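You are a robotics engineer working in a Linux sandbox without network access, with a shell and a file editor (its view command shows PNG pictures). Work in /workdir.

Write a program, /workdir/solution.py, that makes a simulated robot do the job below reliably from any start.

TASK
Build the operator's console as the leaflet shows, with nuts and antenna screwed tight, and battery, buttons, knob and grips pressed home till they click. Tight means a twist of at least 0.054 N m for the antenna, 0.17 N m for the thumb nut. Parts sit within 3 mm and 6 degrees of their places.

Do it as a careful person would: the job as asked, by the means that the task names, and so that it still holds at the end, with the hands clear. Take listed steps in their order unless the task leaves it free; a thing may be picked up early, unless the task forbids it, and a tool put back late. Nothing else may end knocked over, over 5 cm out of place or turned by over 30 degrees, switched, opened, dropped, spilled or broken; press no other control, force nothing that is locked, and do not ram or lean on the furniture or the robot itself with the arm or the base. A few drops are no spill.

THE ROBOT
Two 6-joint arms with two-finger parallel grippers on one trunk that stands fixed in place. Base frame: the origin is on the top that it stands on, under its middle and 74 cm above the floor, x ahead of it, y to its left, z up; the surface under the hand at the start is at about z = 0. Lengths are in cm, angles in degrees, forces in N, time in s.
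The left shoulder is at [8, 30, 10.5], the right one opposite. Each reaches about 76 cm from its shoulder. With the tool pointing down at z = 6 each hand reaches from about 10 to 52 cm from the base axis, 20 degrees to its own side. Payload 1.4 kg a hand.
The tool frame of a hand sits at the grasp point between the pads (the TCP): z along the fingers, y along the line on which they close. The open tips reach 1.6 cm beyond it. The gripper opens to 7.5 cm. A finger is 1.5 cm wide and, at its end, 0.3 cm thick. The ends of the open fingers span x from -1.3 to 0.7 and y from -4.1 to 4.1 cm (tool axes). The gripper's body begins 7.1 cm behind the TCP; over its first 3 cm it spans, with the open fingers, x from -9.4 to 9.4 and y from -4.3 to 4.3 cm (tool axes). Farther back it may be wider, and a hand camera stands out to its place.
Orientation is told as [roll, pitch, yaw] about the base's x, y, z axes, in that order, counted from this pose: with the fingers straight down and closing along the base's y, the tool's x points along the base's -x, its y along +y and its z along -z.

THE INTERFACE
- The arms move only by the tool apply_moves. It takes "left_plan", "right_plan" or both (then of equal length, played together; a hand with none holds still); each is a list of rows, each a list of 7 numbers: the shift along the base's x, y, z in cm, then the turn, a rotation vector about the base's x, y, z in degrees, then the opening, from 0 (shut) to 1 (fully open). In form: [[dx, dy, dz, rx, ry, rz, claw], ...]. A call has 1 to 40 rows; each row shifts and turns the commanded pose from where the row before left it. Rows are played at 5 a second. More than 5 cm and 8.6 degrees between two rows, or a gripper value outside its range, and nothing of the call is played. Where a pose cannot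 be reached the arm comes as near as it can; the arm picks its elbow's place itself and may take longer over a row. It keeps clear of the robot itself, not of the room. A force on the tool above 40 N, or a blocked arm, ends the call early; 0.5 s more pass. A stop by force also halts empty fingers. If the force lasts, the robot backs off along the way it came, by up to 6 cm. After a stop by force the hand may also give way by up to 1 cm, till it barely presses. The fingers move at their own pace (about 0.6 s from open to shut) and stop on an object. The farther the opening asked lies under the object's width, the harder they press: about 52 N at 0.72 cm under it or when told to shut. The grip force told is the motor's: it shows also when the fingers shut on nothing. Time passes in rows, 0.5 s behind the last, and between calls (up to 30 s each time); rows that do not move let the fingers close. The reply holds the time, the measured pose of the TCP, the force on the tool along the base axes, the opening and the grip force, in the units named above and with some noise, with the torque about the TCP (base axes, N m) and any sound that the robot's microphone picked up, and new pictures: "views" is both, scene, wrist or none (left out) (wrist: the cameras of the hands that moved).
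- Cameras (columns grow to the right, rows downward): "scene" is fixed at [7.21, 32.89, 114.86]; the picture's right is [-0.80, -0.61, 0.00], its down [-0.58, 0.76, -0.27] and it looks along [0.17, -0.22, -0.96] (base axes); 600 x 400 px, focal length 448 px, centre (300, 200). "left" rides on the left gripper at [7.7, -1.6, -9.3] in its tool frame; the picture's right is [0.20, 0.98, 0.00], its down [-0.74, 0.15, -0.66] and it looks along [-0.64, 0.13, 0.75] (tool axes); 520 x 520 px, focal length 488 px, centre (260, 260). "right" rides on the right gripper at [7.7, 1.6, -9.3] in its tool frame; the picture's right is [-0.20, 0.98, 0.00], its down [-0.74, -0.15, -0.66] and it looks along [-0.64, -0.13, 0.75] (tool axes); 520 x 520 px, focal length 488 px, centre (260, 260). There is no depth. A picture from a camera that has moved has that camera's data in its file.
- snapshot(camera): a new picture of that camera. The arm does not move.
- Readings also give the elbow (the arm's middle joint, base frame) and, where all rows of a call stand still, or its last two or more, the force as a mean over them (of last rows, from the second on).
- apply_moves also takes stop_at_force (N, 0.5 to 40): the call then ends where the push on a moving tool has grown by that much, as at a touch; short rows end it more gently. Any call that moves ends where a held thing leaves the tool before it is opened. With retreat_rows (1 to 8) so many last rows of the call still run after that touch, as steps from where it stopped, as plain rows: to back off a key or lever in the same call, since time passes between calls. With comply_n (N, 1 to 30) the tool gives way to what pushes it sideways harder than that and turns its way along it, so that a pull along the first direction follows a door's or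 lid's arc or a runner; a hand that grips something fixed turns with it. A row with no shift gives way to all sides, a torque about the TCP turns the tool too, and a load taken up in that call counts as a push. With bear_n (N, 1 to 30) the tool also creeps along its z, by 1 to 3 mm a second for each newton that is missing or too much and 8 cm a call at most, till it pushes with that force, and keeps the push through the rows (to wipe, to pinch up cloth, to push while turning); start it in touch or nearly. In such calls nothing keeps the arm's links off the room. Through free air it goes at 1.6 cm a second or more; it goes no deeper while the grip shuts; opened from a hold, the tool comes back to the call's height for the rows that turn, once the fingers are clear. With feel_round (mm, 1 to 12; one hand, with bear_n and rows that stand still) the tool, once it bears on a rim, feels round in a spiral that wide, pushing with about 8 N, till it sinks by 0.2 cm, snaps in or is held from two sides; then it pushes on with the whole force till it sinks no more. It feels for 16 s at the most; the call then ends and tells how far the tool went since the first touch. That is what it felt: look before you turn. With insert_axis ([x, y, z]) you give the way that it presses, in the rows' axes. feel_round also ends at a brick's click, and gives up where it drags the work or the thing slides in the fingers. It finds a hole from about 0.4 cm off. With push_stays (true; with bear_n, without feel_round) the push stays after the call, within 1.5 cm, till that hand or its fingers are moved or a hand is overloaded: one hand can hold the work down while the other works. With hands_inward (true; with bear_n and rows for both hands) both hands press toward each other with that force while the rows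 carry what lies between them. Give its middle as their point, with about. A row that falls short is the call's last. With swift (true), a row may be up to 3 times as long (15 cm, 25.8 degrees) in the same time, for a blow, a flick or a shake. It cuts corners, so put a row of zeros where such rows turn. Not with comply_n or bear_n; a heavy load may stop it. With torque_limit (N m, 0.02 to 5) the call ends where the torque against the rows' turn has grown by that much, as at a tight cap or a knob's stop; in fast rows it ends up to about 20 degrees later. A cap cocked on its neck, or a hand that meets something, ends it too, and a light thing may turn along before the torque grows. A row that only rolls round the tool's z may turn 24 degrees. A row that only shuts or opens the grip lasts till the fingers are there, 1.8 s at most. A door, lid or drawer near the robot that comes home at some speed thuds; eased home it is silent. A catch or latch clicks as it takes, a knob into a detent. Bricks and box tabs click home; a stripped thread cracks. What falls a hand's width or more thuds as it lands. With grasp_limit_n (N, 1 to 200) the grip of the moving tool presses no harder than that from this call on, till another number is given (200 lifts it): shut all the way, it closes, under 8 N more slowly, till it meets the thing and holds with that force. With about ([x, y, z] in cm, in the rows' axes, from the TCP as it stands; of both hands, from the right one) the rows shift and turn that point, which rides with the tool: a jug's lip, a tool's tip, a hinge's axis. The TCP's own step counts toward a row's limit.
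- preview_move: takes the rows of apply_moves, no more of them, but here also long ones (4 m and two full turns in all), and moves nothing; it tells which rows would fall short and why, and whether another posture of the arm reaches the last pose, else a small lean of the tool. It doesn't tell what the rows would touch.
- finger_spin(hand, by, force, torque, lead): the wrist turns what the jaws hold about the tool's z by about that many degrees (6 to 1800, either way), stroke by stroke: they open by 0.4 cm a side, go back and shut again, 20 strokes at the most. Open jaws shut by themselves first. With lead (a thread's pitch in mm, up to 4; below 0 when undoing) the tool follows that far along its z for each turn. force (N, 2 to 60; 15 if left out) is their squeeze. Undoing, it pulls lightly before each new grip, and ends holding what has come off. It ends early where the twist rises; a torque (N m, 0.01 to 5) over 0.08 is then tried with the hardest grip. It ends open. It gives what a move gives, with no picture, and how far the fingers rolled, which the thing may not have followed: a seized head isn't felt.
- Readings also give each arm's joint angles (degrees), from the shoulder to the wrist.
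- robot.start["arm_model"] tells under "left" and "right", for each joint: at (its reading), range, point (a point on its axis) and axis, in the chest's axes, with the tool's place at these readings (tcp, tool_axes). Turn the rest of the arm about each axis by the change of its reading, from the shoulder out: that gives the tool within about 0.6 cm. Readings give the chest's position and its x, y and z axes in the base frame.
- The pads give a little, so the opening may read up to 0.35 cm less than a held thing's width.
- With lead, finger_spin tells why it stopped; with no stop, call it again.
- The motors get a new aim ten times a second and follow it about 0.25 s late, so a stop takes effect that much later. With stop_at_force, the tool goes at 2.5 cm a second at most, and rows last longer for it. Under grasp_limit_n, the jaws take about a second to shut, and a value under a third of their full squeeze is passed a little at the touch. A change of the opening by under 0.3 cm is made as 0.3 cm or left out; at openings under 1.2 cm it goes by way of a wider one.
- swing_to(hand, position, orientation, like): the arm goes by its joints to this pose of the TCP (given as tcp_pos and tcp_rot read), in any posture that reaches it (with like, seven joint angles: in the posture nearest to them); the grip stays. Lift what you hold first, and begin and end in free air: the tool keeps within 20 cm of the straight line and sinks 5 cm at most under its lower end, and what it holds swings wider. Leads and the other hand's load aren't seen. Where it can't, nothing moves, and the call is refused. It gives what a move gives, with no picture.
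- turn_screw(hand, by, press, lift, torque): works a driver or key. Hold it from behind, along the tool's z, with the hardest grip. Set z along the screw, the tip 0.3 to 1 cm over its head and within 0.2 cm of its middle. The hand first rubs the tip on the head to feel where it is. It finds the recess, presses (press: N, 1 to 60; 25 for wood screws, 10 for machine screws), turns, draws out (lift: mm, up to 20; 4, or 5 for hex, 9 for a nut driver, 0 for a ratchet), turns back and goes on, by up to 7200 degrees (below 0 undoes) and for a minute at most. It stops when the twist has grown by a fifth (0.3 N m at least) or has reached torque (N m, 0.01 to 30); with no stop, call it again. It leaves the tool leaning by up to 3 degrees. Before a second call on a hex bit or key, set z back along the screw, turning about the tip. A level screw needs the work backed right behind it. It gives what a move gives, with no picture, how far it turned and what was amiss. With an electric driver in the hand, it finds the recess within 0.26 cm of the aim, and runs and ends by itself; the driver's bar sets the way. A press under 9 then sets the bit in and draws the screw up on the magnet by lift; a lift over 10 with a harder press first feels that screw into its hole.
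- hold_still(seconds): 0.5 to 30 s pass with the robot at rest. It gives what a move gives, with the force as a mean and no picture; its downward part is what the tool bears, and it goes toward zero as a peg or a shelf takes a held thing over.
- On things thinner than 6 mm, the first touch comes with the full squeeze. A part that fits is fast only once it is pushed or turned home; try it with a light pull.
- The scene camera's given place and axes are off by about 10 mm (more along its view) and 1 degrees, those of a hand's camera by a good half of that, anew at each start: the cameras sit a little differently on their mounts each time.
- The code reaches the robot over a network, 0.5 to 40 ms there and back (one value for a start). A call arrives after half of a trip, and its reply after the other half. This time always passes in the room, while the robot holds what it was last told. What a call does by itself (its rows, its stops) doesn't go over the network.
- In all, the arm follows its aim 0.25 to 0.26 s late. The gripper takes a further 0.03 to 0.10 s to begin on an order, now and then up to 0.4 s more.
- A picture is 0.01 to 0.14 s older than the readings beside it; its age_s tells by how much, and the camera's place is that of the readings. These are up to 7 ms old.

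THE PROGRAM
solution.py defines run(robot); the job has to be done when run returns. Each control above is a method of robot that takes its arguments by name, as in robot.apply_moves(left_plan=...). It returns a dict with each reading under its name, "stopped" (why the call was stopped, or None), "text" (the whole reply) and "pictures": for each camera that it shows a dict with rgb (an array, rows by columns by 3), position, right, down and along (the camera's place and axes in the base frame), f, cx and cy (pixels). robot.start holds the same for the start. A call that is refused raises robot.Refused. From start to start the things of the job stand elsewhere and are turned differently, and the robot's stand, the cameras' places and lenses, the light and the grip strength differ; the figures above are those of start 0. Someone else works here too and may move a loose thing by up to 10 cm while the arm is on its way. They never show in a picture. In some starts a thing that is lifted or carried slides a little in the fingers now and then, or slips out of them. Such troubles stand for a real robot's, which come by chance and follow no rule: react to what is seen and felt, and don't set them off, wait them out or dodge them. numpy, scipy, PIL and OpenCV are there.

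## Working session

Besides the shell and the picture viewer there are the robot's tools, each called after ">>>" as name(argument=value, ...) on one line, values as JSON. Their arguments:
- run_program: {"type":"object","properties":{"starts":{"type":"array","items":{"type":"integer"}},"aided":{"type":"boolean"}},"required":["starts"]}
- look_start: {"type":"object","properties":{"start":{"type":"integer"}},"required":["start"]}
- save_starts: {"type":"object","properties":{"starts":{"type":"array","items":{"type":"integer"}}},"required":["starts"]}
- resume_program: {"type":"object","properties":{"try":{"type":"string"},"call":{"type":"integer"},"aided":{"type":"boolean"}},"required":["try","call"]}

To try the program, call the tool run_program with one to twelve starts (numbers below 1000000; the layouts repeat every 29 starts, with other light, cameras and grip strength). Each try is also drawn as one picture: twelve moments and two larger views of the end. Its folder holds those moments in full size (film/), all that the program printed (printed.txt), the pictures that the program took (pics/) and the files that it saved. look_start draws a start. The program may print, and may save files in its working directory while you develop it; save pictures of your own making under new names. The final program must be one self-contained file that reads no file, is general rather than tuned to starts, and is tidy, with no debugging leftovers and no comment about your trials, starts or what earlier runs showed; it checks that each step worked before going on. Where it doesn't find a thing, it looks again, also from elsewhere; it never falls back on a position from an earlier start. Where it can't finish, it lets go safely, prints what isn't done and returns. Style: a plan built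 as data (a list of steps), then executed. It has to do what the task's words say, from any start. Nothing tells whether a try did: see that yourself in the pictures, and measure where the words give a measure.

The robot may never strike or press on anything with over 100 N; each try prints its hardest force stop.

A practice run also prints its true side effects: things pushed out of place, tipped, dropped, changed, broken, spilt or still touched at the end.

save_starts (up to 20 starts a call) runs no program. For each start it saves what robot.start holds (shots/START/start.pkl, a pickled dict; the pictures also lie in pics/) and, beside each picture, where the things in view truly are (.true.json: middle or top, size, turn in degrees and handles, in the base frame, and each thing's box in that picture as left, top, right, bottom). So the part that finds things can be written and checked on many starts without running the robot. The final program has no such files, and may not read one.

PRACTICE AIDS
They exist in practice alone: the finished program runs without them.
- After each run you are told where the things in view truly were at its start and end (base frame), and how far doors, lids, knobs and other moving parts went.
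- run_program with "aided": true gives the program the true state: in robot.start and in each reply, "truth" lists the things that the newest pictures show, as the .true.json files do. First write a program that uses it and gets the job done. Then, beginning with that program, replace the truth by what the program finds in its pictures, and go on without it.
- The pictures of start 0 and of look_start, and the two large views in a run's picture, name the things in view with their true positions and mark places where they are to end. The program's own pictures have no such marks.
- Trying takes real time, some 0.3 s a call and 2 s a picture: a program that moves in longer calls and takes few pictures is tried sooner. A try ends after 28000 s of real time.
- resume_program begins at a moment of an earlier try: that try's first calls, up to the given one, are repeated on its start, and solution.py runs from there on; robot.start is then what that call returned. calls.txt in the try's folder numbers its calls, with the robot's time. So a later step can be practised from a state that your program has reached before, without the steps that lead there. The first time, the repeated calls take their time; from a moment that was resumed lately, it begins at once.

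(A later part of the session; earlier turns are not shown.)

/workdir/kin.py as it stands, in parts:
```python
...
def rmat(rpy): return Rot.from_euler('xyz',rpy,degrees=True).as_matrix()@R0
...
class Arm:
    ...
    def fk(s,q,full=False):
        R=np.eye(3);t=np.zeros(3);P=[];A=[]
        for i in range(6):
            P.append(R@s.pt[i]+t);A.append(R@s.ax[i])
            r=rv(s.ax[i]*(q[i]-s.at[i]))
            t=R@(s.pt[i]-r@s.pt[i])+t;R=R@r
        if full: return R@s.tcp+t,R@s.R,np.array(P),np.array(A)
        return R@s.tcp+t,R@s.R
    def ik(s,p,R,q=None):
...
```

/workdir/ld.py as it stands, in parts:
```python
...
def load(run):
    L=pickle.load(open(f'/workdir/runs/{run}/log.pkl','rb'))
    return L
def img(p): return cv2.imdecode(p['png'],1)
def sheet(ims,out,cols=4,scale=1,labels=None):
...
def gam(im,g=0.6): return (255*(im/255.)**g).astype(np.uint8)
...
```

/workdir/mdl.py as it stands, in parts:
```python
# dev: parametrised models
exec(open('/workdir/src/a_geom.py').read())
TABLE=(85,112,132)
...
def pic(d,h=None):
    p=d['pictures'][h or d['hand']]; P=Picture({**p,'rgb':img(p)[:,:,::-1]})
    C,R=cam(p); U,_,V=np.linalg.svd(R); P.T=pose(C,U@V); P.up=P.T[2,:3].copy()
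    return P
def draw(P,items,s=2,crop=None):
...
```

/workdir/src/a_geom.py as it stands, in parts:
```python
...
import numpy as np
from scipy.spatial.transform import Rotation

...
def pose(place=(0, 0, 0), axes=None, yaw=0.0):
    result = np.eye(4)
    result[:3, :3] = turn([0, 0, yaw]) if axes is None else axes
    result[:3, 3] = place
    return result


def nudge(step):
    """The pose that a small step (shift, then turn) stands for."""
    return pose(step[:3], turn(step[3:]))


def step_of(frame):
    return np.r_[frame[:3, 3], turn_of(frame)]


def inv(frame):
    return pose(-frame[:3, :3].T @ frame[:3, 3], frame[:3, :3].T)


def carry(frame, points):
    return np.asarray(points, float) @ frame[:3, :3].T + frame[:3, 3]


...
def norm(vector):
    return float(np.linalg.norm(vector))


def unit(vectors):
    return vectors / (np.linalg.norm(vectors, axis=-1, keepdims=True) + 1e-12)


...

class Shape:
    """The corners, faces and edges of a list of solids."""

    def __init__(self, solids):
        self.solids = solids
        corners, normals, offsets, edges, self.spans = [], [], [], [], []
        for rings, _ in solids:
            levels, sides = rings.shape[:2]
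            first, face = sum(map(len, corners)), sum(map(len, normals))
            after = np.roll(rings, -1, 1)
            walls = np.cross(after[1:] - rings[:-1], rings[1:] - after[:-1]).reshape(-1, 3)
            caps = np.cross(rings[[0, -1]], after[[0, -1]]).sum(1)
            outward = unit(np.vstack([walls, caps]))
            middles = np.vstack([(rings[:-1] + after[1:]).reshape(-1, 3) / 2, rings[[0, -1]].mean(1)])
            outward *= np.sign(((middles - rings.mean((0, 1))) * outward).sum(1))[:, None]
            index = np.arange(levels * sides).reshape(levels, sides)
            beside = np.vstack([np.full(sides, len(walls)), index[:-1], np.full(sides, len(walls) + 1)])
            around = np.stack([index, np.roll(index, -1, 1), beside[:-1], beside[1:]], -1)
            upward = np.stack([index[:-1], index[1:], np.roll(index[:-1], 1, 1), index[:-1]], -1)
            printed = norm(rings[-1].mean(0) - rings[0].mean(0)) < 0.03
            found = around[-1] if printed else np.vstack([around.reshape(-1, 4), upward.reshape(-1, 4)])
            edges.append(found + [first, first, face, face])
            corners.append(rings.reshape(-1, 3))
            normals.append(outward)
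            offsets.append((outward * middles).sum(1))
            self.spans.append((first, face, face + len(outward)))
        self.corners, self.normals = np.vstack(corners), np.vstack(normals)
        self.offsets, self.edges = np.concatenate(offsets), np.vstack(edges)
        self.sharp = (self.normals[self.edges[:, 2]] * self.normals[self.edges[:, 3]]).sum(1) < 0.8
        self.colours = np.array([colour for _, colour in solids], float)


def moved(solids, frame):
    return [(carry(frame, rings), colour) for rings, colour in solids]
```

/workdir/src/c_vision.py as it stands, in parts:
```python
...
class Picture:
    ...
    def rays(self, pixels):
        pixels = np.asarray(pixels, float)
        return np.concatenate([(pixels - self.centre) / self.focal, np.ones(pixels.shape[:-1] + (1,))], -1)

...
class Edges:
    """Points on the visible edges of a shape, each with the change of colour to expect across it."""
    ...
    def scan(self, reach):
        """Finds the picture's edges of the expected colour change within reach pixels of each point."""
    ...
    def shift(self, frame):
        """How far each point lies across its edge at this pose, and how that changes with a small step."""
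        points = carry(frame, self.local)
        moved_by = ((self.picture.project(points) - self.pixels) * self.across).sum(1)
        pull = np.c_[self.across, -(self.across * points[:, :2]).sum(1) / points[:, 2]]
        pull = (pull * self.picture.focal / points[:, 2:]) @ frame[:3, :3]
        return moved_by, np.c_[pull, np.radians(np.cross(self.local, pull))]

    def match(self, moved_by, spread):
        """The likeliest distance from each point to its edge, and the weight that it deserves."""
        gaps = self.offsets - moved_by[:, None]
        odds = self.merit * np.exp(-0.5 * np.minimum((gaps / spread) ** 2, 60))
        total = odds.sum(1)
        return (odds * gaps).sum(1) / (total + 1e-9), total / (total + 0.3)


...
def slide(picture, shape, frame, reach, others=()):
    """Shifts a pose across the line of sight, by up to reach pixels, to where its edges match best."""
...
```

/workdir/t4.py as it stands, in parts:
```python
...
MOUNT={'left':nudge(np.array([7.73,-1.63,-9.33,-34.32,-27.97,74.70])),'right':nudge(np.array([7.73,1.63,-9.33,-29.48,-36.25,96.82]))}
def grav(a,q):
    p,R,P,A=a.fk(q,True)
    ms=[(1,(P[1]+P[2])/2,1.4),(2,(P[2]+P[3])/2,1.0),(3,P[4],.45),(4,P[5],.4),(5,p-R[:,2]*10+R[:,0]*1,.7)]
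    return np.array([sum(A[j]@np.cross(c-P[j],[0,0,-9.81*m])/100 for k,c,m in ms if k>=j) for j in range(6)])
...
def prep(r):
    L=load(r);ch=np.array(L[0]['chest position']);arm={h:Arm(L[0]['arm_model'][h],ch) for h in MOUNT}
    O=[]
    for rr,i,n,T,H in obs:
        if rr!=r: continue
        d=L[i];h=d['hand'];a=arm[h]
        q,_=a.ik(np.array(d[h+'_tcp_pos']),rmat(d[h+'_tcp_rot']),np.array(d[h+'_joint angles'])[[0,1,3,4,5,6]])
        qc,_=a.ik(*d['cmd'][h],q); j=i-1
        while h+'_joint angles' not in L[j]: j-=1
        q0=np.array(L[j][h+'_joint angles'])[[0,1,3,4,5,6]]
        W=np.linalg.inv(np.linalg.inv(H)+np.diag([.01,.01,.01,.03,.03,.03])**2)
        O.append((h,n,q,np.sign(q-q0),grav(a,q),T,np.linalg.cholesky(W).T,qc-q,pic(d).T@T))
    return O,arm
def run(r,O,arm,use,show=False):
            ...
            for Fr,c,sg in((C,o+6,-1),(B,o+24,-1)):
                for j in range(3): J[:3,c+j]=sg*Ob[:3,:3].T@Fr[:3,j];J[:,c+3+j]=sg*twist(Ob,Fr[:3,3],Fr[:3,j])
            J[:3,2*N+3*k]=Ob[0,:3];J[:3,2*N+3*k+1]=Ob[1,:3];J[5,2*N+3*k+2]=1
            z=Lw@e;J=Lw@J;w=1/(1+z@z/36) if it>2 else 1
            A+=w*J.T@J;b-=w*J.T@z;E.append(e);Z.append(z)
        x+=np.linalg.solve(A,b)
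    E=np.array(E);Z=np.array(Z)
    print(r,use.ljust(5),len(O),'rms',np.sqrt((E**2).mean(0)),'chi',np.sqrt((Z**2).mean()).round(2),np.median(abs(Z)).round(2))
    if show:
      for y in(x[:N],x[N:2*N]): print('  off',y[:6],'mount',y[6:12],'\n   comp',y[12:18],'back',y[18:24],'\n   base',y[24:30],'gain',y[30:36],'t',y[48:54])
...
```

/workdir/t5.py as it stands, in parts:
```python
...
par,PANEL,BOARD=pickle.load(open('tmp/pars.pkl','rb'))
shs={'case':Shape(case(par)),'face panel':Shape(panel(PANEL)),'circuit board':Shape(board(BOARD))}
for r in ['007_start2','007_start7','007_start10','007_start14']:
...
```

View /workdir/tmp/a.png

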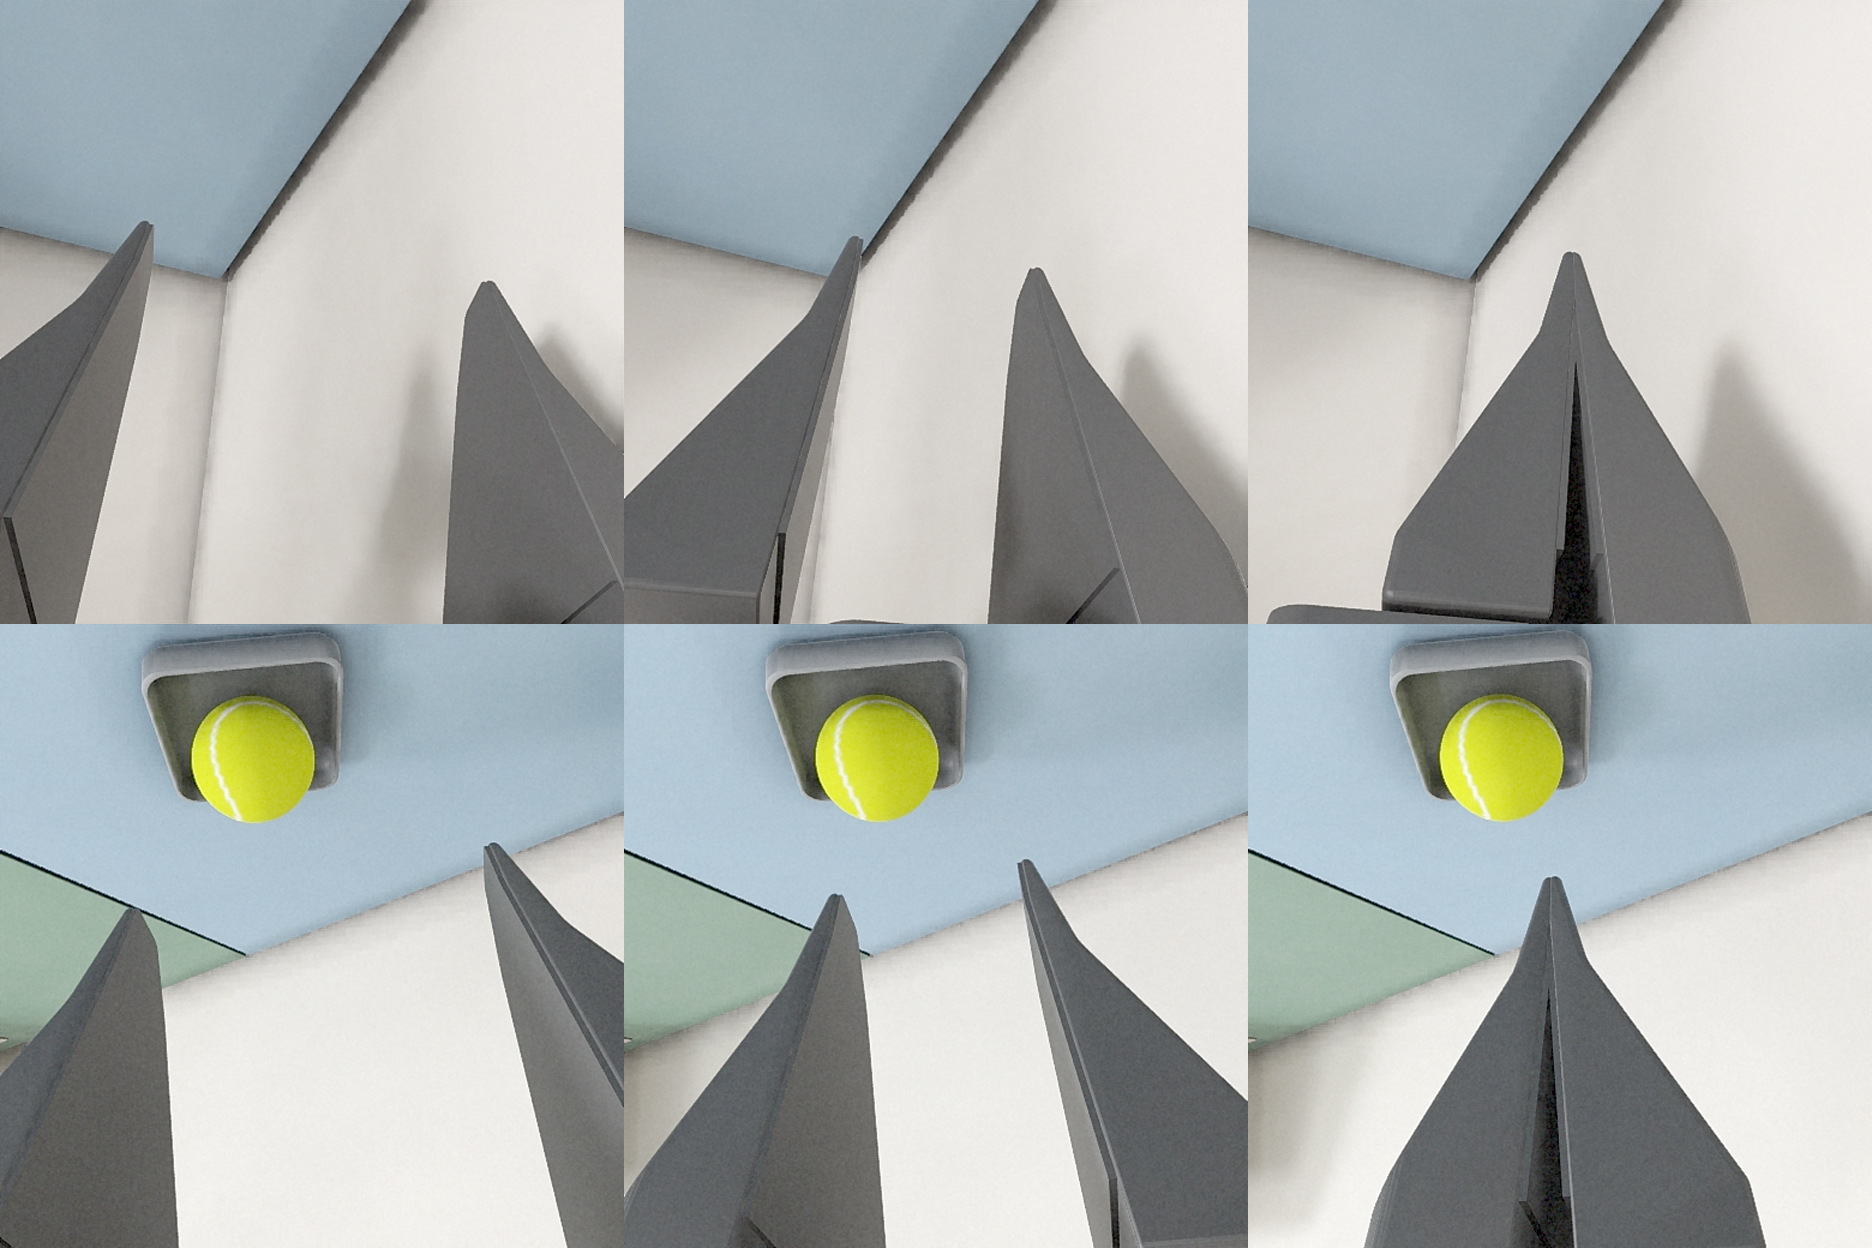

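```bash
cd /workdir; cat > t7.py <<'E'
from t4 import *
L=load('007_start2')
def bp(P,M,px,axis,val):
    r=M[:3,:3]@P.rays(np.array(px)/1.2);t=(val-M[axis,3])/r[axis];return M[:3,3]+t*r
P=pic(L[34]);M=MOUNT['left']@nudge(np.array([0.12,-0.1,-0.24,0.44,-0.67,0.6]))
print('left cam, +y finger');
for px in[(487,282),(466,316),(460,370),(455,420),(444,622),(493,286),(545,410),(612,582)]: print(px,bp(P,M,px,1,3.75))
print('-y finger')
for px in[(153,226),(151,275),(135,360),(76,622),(85,365),(12,515)]: print(px,bp(P,M,px,1,-3.75))
M=MOUNT['right']@nudge(np.array([0.59,-0.04,0.46,1.26,-1.97,2.37]))
print('right cam -y')
for px in[(137,285),(158,320),(168,420),(179,622),(128,292),(60,460)]: print(px,bp(P,M,px,1,-3.75))
M=MOUNT['left']@nudge(np.array([0.12,-0.1,-0.24,0.44,-0.67,0.6]))
# outer corner from three openings
for pts in([(82,297),(803-624,322),(1540-1248,333)],[(541,357),(1086-624,357),(1611-1248,345)],[(1399-1248,533)],[(145,222),(855-624,237),(1570-1248,253)]):
    if len(pts)<3: print([bp(P,M,pts[0],0,x) for x in(1.2,1.6,2)]);continue
    sg=1 if pts[0][0]>300 else -1;A=np.zeros((3,3));b=np.zeros(3)
    for px,o in zip(pts,(7.5,3.81,0)):
        r=unit(M[:3,:3]@P.rays(np.array(px)/1.2));c=M[:3,3]-[0,sg*o/2,0];Q=np.eye(3)-np.outer(r,r);A+=Q;b+=Q@c
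    print(np.linalg.solve(A,b))
E
python3 t7.py
```

```text
left cam, +y finger
(487, 282) [0.88 3.75 0.88]
(466, 316) [-0.32  3.75  1.08]
(460, 370) [-1.23  3.75  0.16]
(455, 420) [-2.03  3.75 -0.7 ]
(444, 622) [-4.59  3.75 -4.2 ]
(493, 286) [1.03 3.75 0.55]
(545, 410) [ 1.15  3.75 -3.01]
(612, 582) [ 1.16  3.75 -5.92]
-y finger
(153, 226) [ 0.35 -3.75  1.77]
(151, 275) [-0.95 -3.75  1.63]
(135, 360) [-2.14 -3.75 -0.03]
(76, 622) [-4.27 -3.75 -4.89]
(85, 365) [ 1.06 -3.75 -3.24]
(12, 515) [ 1.43 -3.75 -5.94]
right cam -y
(137, 285) [ 0.55 -3.75  1.68]
(158, 320) [-0.57 -3.75  1.72]
(168, 420) [-2.04 -3.75 -0.17]
(179, 622) [-4.25 -3.75 -3.75]
(128, 292) [ 0.75 -3.75  1.18]
(60, 460) [ 0.79 -3.75 -3.26]
[ 0.82 -0.6  -1.61]
[ 0.41  0.94 -1.08]
[array([ 1.2 , -2.22, -5.88]), array([ 1.6 , -2.18, -6.09]), array([ 2.  , -2.14, -6.3 ])]
[ 0.95 -0.02  0.93]
```

```bash
cd /workdir; cat >> mdl.py <<'E'
MOUNT={'left':nudge(np.array([7.73,-1.63,-9.33,-34.32,-27.97,74.70])),'right':nudge(np.array([7.73,1.63,-9.33,-29.48,-36.25,96.82]))}
def fingers(p,opening):
    s=[]
    for sg in(1,-1):
        rings=[np.array([[p[f'n{k}'],p[f'i{k}'],p[f'zn{k}']],[p[f'f{k}'],p[f'j{k}'],p[f'zf{k}']],[p[f'f{k}']+.1,p[f'j{k}']+.25,p[f'zf{k}']],[p[f'm{k}'],p[f'o{k}'],p[f'zn{k}']]]) for k in range(4)]
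        rings=(np.array(rings)+[0,opening/2,0])*[1,sg,1]
        s+=[(rings[k:k+2],(35,35,35)) for k in range(3)]
    return s
FING={}
for k,v in enumerate([(.6,0,1.6,-.6,0,1.6,.6,.25),(.75,0,-1.3,-2.0,0,-.3,.7,.7),(1.1,.1,-5.9,-4.3,.1,-4.3,1.1,2.2),(1.2,.2,-7.5,-5.5,.2,-7,1.2,2.3)]):
    FING.update({n+str(k):x for n,x in zip(('n','i','zn','f','j','zf','m','o'),v)})
E
cat > t8.py <<'E'
from mdl import *
import pickle
np.set_printoptions(precision=2,suppress=True,linewidth=160)
G=[]
for r in ['007_start2','007_start7','007_start10','007_start14']:
    L=load(r)
    for h in MOUNT:
        G.append([h,inv(MOUNT[h]),[(pic(d),d[h+'_opening']) for d in L if d['tag']=='fingers' and d['hand']==h]+[(pic(d),7.5) for d in L[4:] if d['tag']=='dust boot' and d['hand']==h][:2]])
for s in range(29):
    d=pickle.load(open(f'shots/{s}/start.pkl','rb'))
    for h in MOUNT: G.append([h,inv(MOUNT[h]),[(Picture(d['pictures'][h]),d[h+'_opening'])]])
for g in G:
    for P,o in g[2]: P.up=np.zeros(3)
par=dict(FING);free=[k for k in par if k not in('zn0','i0','zn3','zf3')];par0=dict(par)
for g in G:
    P,o=g[2][0];g[1],_=slide(P,Shape(fingers(par,o)),g[1],50)
def V(p,o): return np.vstack([r.reshape(-1,3) for r,_ in fingers(p,o)])
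for spread in [14,14,10,10,8,8,6,6,5,4,4,3,3,2,2,2,1.5,1.5,1.2,1.2,1,1,1,1,1,1]:
    dV=np.array([(V({**par,k:par[k]+1e-3},0)-V(par,0))/1e-3 for k in free])
    H=np.eye(len(free))/.5**2;gr=-H@np.array([par[k]-par0[k] for k in free]);keep=[];sc=[]
    for g in G:
        h,T,vs=g;pr=np.diag(np.array([.45,.45,.45,.7,.7,.7])**-2.)
        # prior in the camera frame
        Ad=np.array([step_of(MOUNT[h] @ nudge(np.zeros(6))@inv(MOUNT[h])@inv(MOUNT[h])@MOUNT[h]) for _ in range(1)])
        f0=step_of(inv(MOUNT[h])@inv(T));Jp0=np.array([(step_of(inv(MOUNT[h])@inv(T@nudge(1e-3*e)))-f0)/1e-3 for e in np.eye(6)]).T
        A=Jp0.T@pr@Jp0;b=-Jp0.T@pr@f0;B=np.zeros((6,len(free)))
        for P,o in vs:
            e=Edges(P,Shape(fingers(par,o)),T);e.scan(np.ceil(2*spread));m,J=e.shift(T);r,w=e.match(m,spread);sc.append(w.mean());w=w/spread**2/3
            dP=dV[:,e.ends[:,0]]*(1-e.share)+dV[:,e.ends[:,1]]*e.share;Jp=(dP*J[None,:,:3]).sum(-1).T
            A=A+(J.T*w)@J;b=b+(J.T*w)@r;B+=(J.T*w)@Jp;H+=(Jp.T*w)@Jp;gr+=(Jp.T*w)@r
        Ai=np.linalg.inv(A);H-=B.T@Ai@B;gr-=B.T@Ai@b;keep.append((Ai,b,B))
    d=np.linalg.solve(H,gr)
    for k,x in zip(free,d): par[k]+=x
    for g,(Ai,b,B) in zip(G,keep): g[1]=g[1]@nudge(Ai@(b-B@d))
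print(np.mean(sc))
for k in range(4): print([round(par[n+str(k)],2) for n in('n','i','zn','f','j','zf','m','o')])
M=np.array([step_of(inv(MOUNT[g[0]])@inv(g[1])) for g in G]);print(M[:8],M[8:].mean(0),M[8:].std(0))
pickle.dump(par,open('tmp/fing.pkl','wb'))
sheet([draw(P,[(Shape(fingers(par,o)),G[k][1])],3)[500:] for k,j in((0,0),(1,3)) for P,o in [G[k][2][j]]],'tmp/a.png',2,.6)
E
export OMP_NUM_THREADS=1; time python3 t8.py
```

```text
0.6372829141399426
[np.float64(0.58), 0, 1.6, np.float64(-0.45), np.float64(-0.0), np.float64(1.58), np.float64(0.69), np.float64(0.2)]
[np.float64(0.67), np.float64(0.05), np.float64(-0.59), np.float64(-1.88), np.float64(0.01), np.float64(-0.01), np.float64(0.64), np.float64(0.68)]
[np.float64(0.7), np.float64(0.4), np.float64(-6.02), np.float64(-5.28), np.float64(0.25), np.float64(-3.75), np.float64(0.55), np.float64(2.46)]
[np.float64(1.53), np.float64(0.66), -7.5, np.float64(-5.5), np.float64(0.2), -7, np.float64(1.2), np.float64(2.3)]
[[-0.11 -0.34 -0.07  0.15 -0.   -0.1 ]
 [ 0.1  -0.21  0.6   1.14 -0.42  0.41]
 [-0.69 -0.04 -0.16 -0.05  0.27  0.2 ]
 [-0.33 -0.29 -0.5   0.14  0.37 -0.03]
 [ 0.14  0.04 -0.32  0.23 -0.71  0.24]
 [-0.31 -0.04 -0.66 -0.35 -0.25 -0.61]
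 [ 0.15 -0.57  0.11 -0.7   0.06 -0.01]
 [ 0.39  0.13  1.18  0.21  0.46 -0.3 ]] [-0.06 -0.01  0.01 -0.01 -0.03 -0.03] [0.31 0.29 0.56 0.31 0.22 0.28]
real	0m15.457s
user	0m14.393s
sys	0m0.838s
```

View /workdir/tmp/a.png

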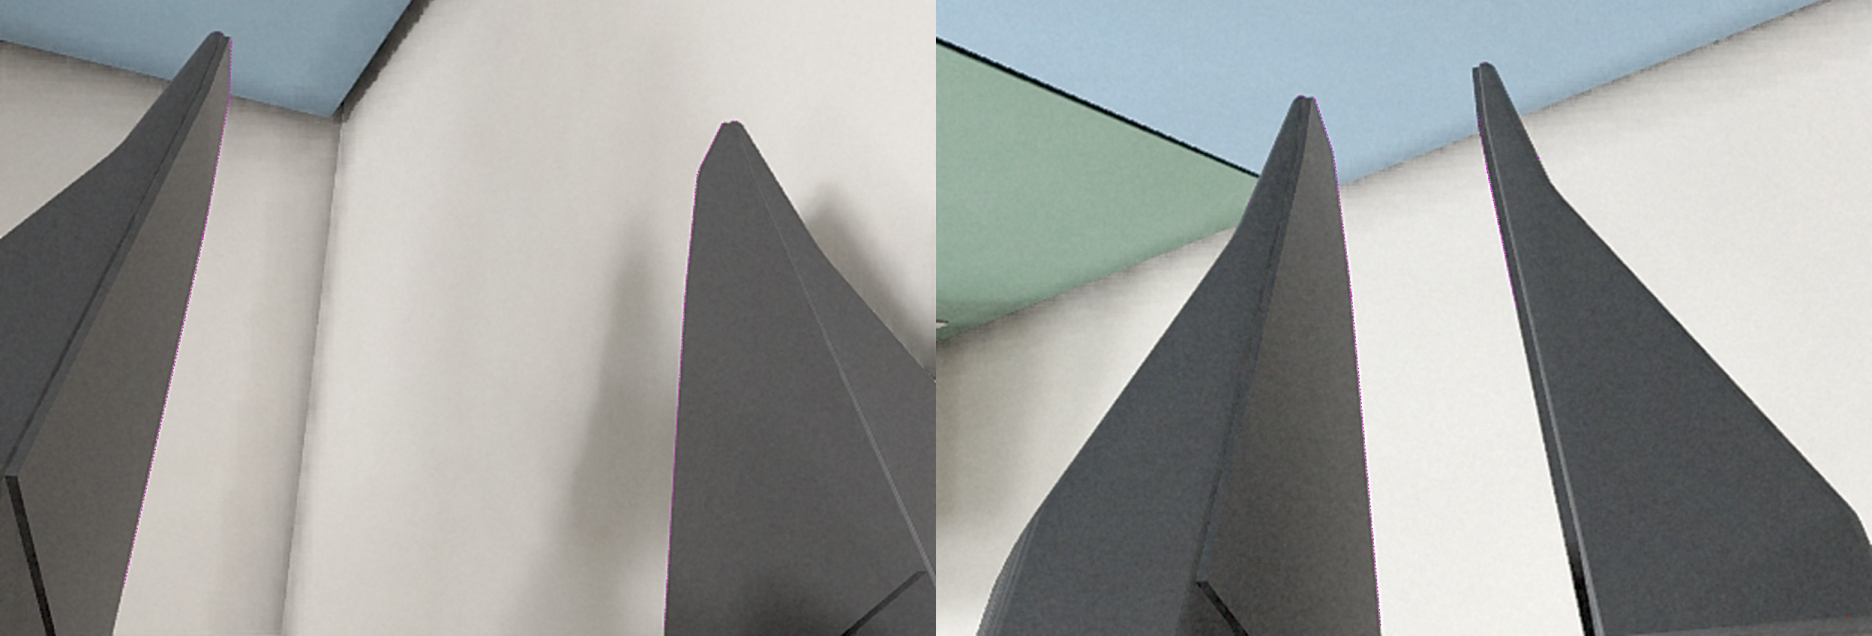

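```bash
cd /workdir; python3 - <<'E'
s=open('src/a_geom.py').read()
a=s.index('class Shape:');b=s.index('def moved(')
s=s[:a]+'''class Shape:
    """The corners, faces and edges of a list of solids."""

    def __init__(self, solids):
        self.solids = solids
        corners, planes, edges, self.spans = [], [], [], []
        for rings, _ in solids:
            points = rings.reshape(-1, 3)
            first, face = sum(map(len, corners)), sum(map(len, planes))
            hull = ConvexHull(points)
            faces, number = np.unique(hull.equations.round(5) + 0.0, axis=0, return_inverse=True)
            number = number.ravel()
            found = np.vstack([np.c_[np.delete(hull.simplices, k, 1), number, number[hull.neighbors[:, k]]]
                               for k in range(3)])
            found = found[found[:, 2] < found[:, 3]]
            if norm(rings[-1].mean(0) - rings[0].mean(0)) < 0.03:
                found = found[found[:, :2].min(1) >= rings.shape[1]]
            edges.append(found + [first, first, face, face])
            corners.append(points)
            planes.append(faces)
            self.spans.append((first, face, face + len(faces)))
        self.corners, self.edges, planes = np.vstack(corners), np.vstack(edges), np.vstack(planes)
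        self.normals, self.offsets = planes[:, :3], -planes[:, 3]
        self.sharp = (self.normals[self.edges[:, 2]] * self.normals[self.edges[:, 3]]).sum(1) < 0.8
        self.colours = np.array([colour for _, colour in solids], float)


'''+s[b:]
s=s.replace('from scipy.spatial.transform','from scipy.spatial import ConvexHull\nfrom scipy.spatial.transform')
open('src/a_geom.py','w').write(s)
s=open('mdl.py').read()
a=s.index('def fingers')
s=s[:a]+'''def fingers(p,opening):
    s=[]
    for sg in(1,-1):
        rings=[np.array([[p[f'n{k}'],p[f'i{k}'],p[f'zn{k}']],[p[f'f{k}'],p[f'j{k}'],p[f'zf{k}']],[p[f'f{k}']+.25,p[f'j{k}']+.15,p[f'zf{k}']],[p[f'm{k}'],p[f'o{k}'],p[f'zo{k}']]]) for k in range(5)]
        rings=(np.array(rings)+[0,opening/2,0])*[1,sg,1]
        s+=[(rings[k:k+2],(35,35,35)) for k in range(4)]
    return s
FING={}
for k,v in enumerate([(.6,0,1.6,-.5,0,1.6,.6,.25,1.6),(.7,0,-1.3,-1.9,0,0,.7,.7,-1.3),(.7,0,-2,-2.8,0,-1,.7,1,-2),(.7,.4,-5.9,-5.3,.25,-3.8,.7,2.4,-5.9),(.7,.6,-7.5,-7.5,.4,-7,.7,2.4,-7.5)]):
    FING.update({n+str(k):x for n,x in zip(('n','i','zn','f','j','zf','m','o','zo'),v)})
'''
open('mdl.py','w').write(s)
s=open('t8.py').read()
s=s.replace("if k not in('zn0','i0','zn3','zf3')","if k not in('zn0','i0','j0','i1','j1','zn4','zf4','zo4','n4','i4','f4','j4','zn1','zn2','zn3','zo2')").replace("for k in range(4): print([round(par[n+str(k)],2) for n in('n','i','zn','f','j','zf','m','o')])","for k in range(5): print([round(float(par[n+str(k)]),3) for n in('n','i','zn','f','j','zf','m','o','zo')])")
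open('t8.py','w').write(s)
E
export OMP_NUM_THREADS=1; time python3 t8.py
```

```text
0.6165556065251427
[0.619, 0.0, 1.6, -0.437, 0.0, 1.539, 0.691, 0.269, 1.593]
[0.344, 0.0, -1.3, -1.753, 0.0, 0.047, 0.696, 0.762, -1.149]
[0.68, 0.125, -2.0, -2.562, 0.069, -0.787, 0.726, 1.09, -2.0]
[0.822, 0.382, -5.9, -5.149, 0.24, -3.662, 0.69, 2.418, -5.106]
[0.7, 0.6, -7.5, -7.5, 0.4, -7.0, 0.192, 2.435, -7.5]
[[-0.07 -0.35 -0.11  0.09 -0.18 -0.08]
 [ 0.05 -0.23  0.56  1.04 -0.23  0.38]
 [-0.64 -0.12 -0.2  -0.4   0.08  0.27]
 [-0.37 -0.32 -0.54  0.01  0.52 -0.07]
 [ 0.18 -0.04 -0.35 -0.07 -0.84  0.26]
 [-0.36 -0.03 -0.71 -0.38 -0.09 -0.64]
 [ 0.21 -0.58  0.07 -0.81 -0.16  0.01]
 [ 0.35  0.09  1.14  0.04  0.63 -0.31]] [-0.08 -0.06 -0.08 -0.01  0.07 -0.06] [0.35 0.35 0.57 0.4  0.36 0.31]
real	0m22.855s
user	0m21.899s
sys	0m0.707s
```

View /workdir/tmp/a.png

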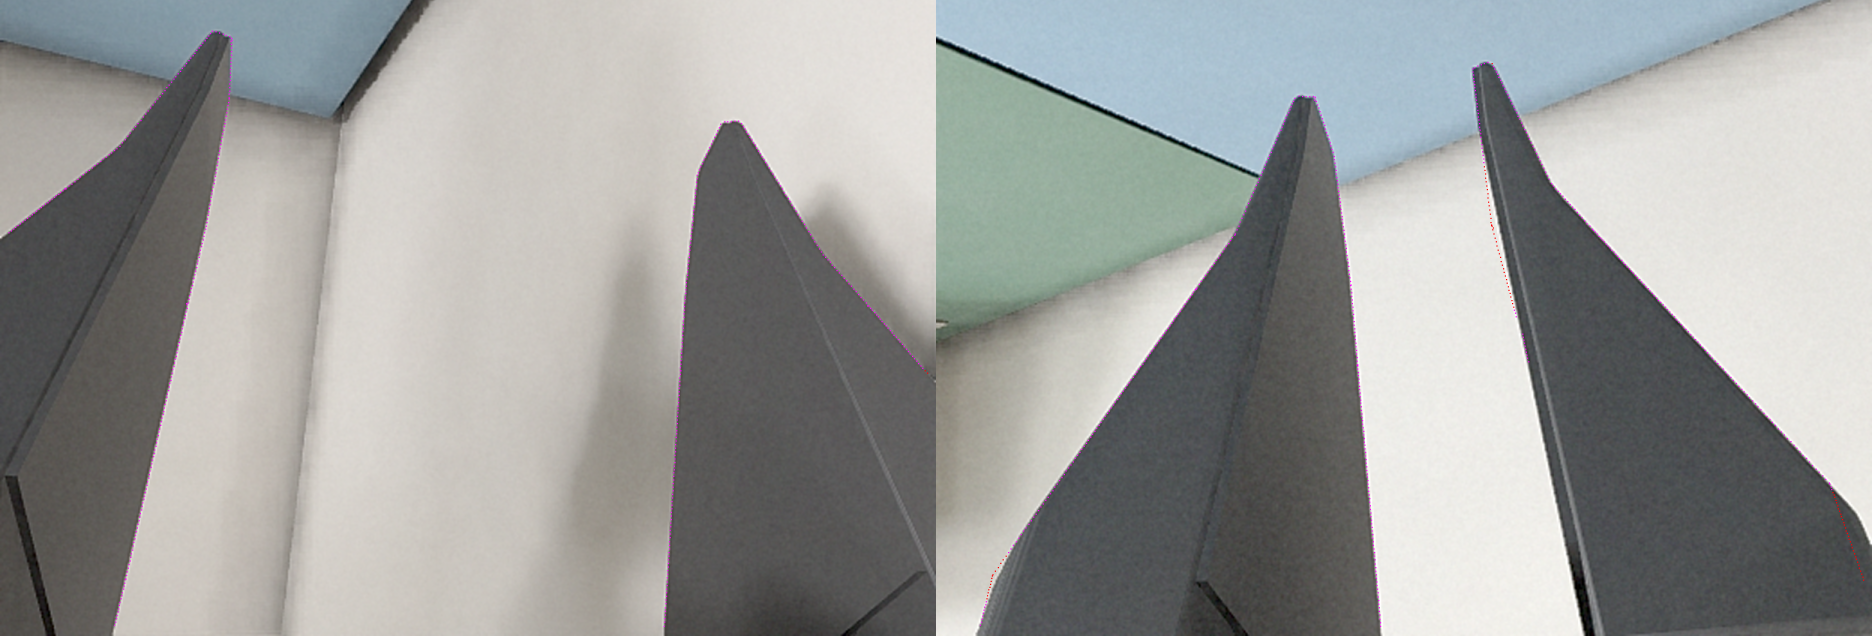

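```bash
cd /workdir; sed -i "s/,'i1','j1','zn4'/,'j1','zn4'/; s/'zn1','zn2',/'zn2',/" t8.py; sed -i "s/(.7,0,-1.3,-1.9,0,0,.7,.7,-1.3)/(.68,0.02,-.6,-1.75,0,0.05,.7,.76,-1.15)/" mdl.py; export OMP_NUM_THREADS=1; python3 t8.py | head -6
sed -i 's/^    if show:/    if show=="x": return x,names\n    if show:/' t4.py
cat > t9.py <<'E'
from t4 import *
out=[]
for r in ['007_start2','007_start7','007_start10','007_start14']:
    O,arm=prep(r);x,names=run(r,O,arm,'bsc','x');L=load(r)
    k=names.index('face panel');t=[t for t in L[0]['truth'] if t['name']=='face panel'][0];ob=x[108+3*k:111+3*k]
    k2=names.index('circuit board');t2=[t for t in L[0]['truth'] if t['name']=='circuit board'][0];ob2=x[108+3*k2:111+3*k2]
    print(ob,t['centre'],t['yaw'],ob2,t2['centre'],t2['yaw'])
    for i,d in enumerate(L):
        h=d.get('hand')
        if h not in d['pictures'] or d['tag']=='fingers': continue
        a=arm[h];q,_=a.ik(np.array(d[h+'_tcp_pos']),rmat(d[h+'_tcp_rot']),np.array(d[h+'_joint angles'])[[0,1,3,4,5,6]]);j=i-1
        while h+'_joint angles' not in L[j]: j-=1
        s=np.sign(q-np.array(L[j][h+'_joint angles'])[[0,1,3,4,5,6]]);y=x[:54] if h=='left' else x[54:108]
        M=MOUNT[h]@nudge(y[6:12])
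        out.append((r,i,nudge(y[24:30])@pose(*a.fk(q+y[:6]+y[12:18]*grav(a,q)+y[18:24]*s))@M,M))
pickle.dump(out,open('tmp/cams.pkl','wb'))
# crops of round parts seen from the side
ims=[]
for name,extra in(('ball grip',[]),('stop',[('007_start2',(19.0,-24.3,1))]),('dial knob',[('007_start2',(23.5,4.3,1))]),('thumb nut',[]),('antenna',[]),('joystick module',[]),('radio module',[]),('white button',[])):
    c=[]
    for r,i,C,M in out:
        L=globals().setdefault('L_'+r,None) or load(r);globals()['L_'+r]=L
        for p in[t['centre'] for t in L[0]['truth'] if t['name']==name]+[p for rr,p in extra if rr==r]:
            v=carry(inv(C),p);px=260+487*v[:2]/v[2]
            if v[2]>5 and 150<px[0]<370 and 40<px[1]<470: c.append((v[2]*(abs(unit(C[:3,3]-p)[2]))**1.5,r,i,px,v[2]))
    for _,r,i,px,z in sorted(c,key=lambda a:a[0])[:3]:
        d=globals()['L_'+r][i];w=int(487/z*(4.2 if name in('antenna','joystick module','radio module') else 2.6))
        ims.append(cv2.resize(gam(cv2.getRectSubPix(img(d['pictures'][d['hand']]),(2*w,2*w),tuple(map(float,px))))[::-1,::-1],(300,300),interpolation=cv2.INTER_CUBIC))
sheet(ims,'tmp/a.png',6)
E
python3 t9.py
```

```text
0.6187312953037841
[0.63, 0.0, 1.6, -0.409, 0.0, 1.552, 0.695, 0.271, 1.608]
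[0.724, 0.003, 0.099, -1.589, 0.0, 0.26, 0.702, 0.748, -1.078]
[0.647, 0.126, -2.0, -2.61, 0.071, -0.848, 0.728, 1.097, -2.0]
[0.847, 0.385, -5.9, -5.133, 0.241, -3.635, 0.692, 2.42, -5.091]
[0.7, 0.6, -7.5, -7.5, 0.4, -7.0, 0.184, 2.441, -7.5]
007_start2 bsc   42 rms [0.05 0.04 0.04 0.13 0.13 0.07] chi 1.5 0.72
[ 39.19  18.4  -89.88] [39.9, 17.9, 1.0] -91.0 [  44.81  -33.76 -176.84] [44.8, -34.6, 2.1] -178.0
007_start7 bsc   36 rms [0.04 0.03 0.03 0.18 0.14 0.08] chi 1.29 0.74
[ 45.95  16.74 -86.69] [45.2, 17.2, 1.0] -86.0 [ 30.36 -40.05   2.79] [31.1, -39.8, 2.1] 4.0
007_start10 bsc   38 rms [0.03 0.03 0.04 0.2  0.17 0.11] chi 1.32 0.7
[ 47.09  37.49 -94.2 ] [45.9, 38.6, 1.0] -93.0 [ 42.27 -21.9  -91.03] [42.4, -20.7, 2.1] -90.0
007_start14 bsc   31 rms [0.05 0.04 0.05 0.21 0.23 0.13] chi 1.89 0.9
[ 51.97  56.96 -99.44] [51.2, 57.7, 1.0] -99.0 [ 46.75  -9.06 -88.24] [46.6, -8.6, 2.1] -88.0
```

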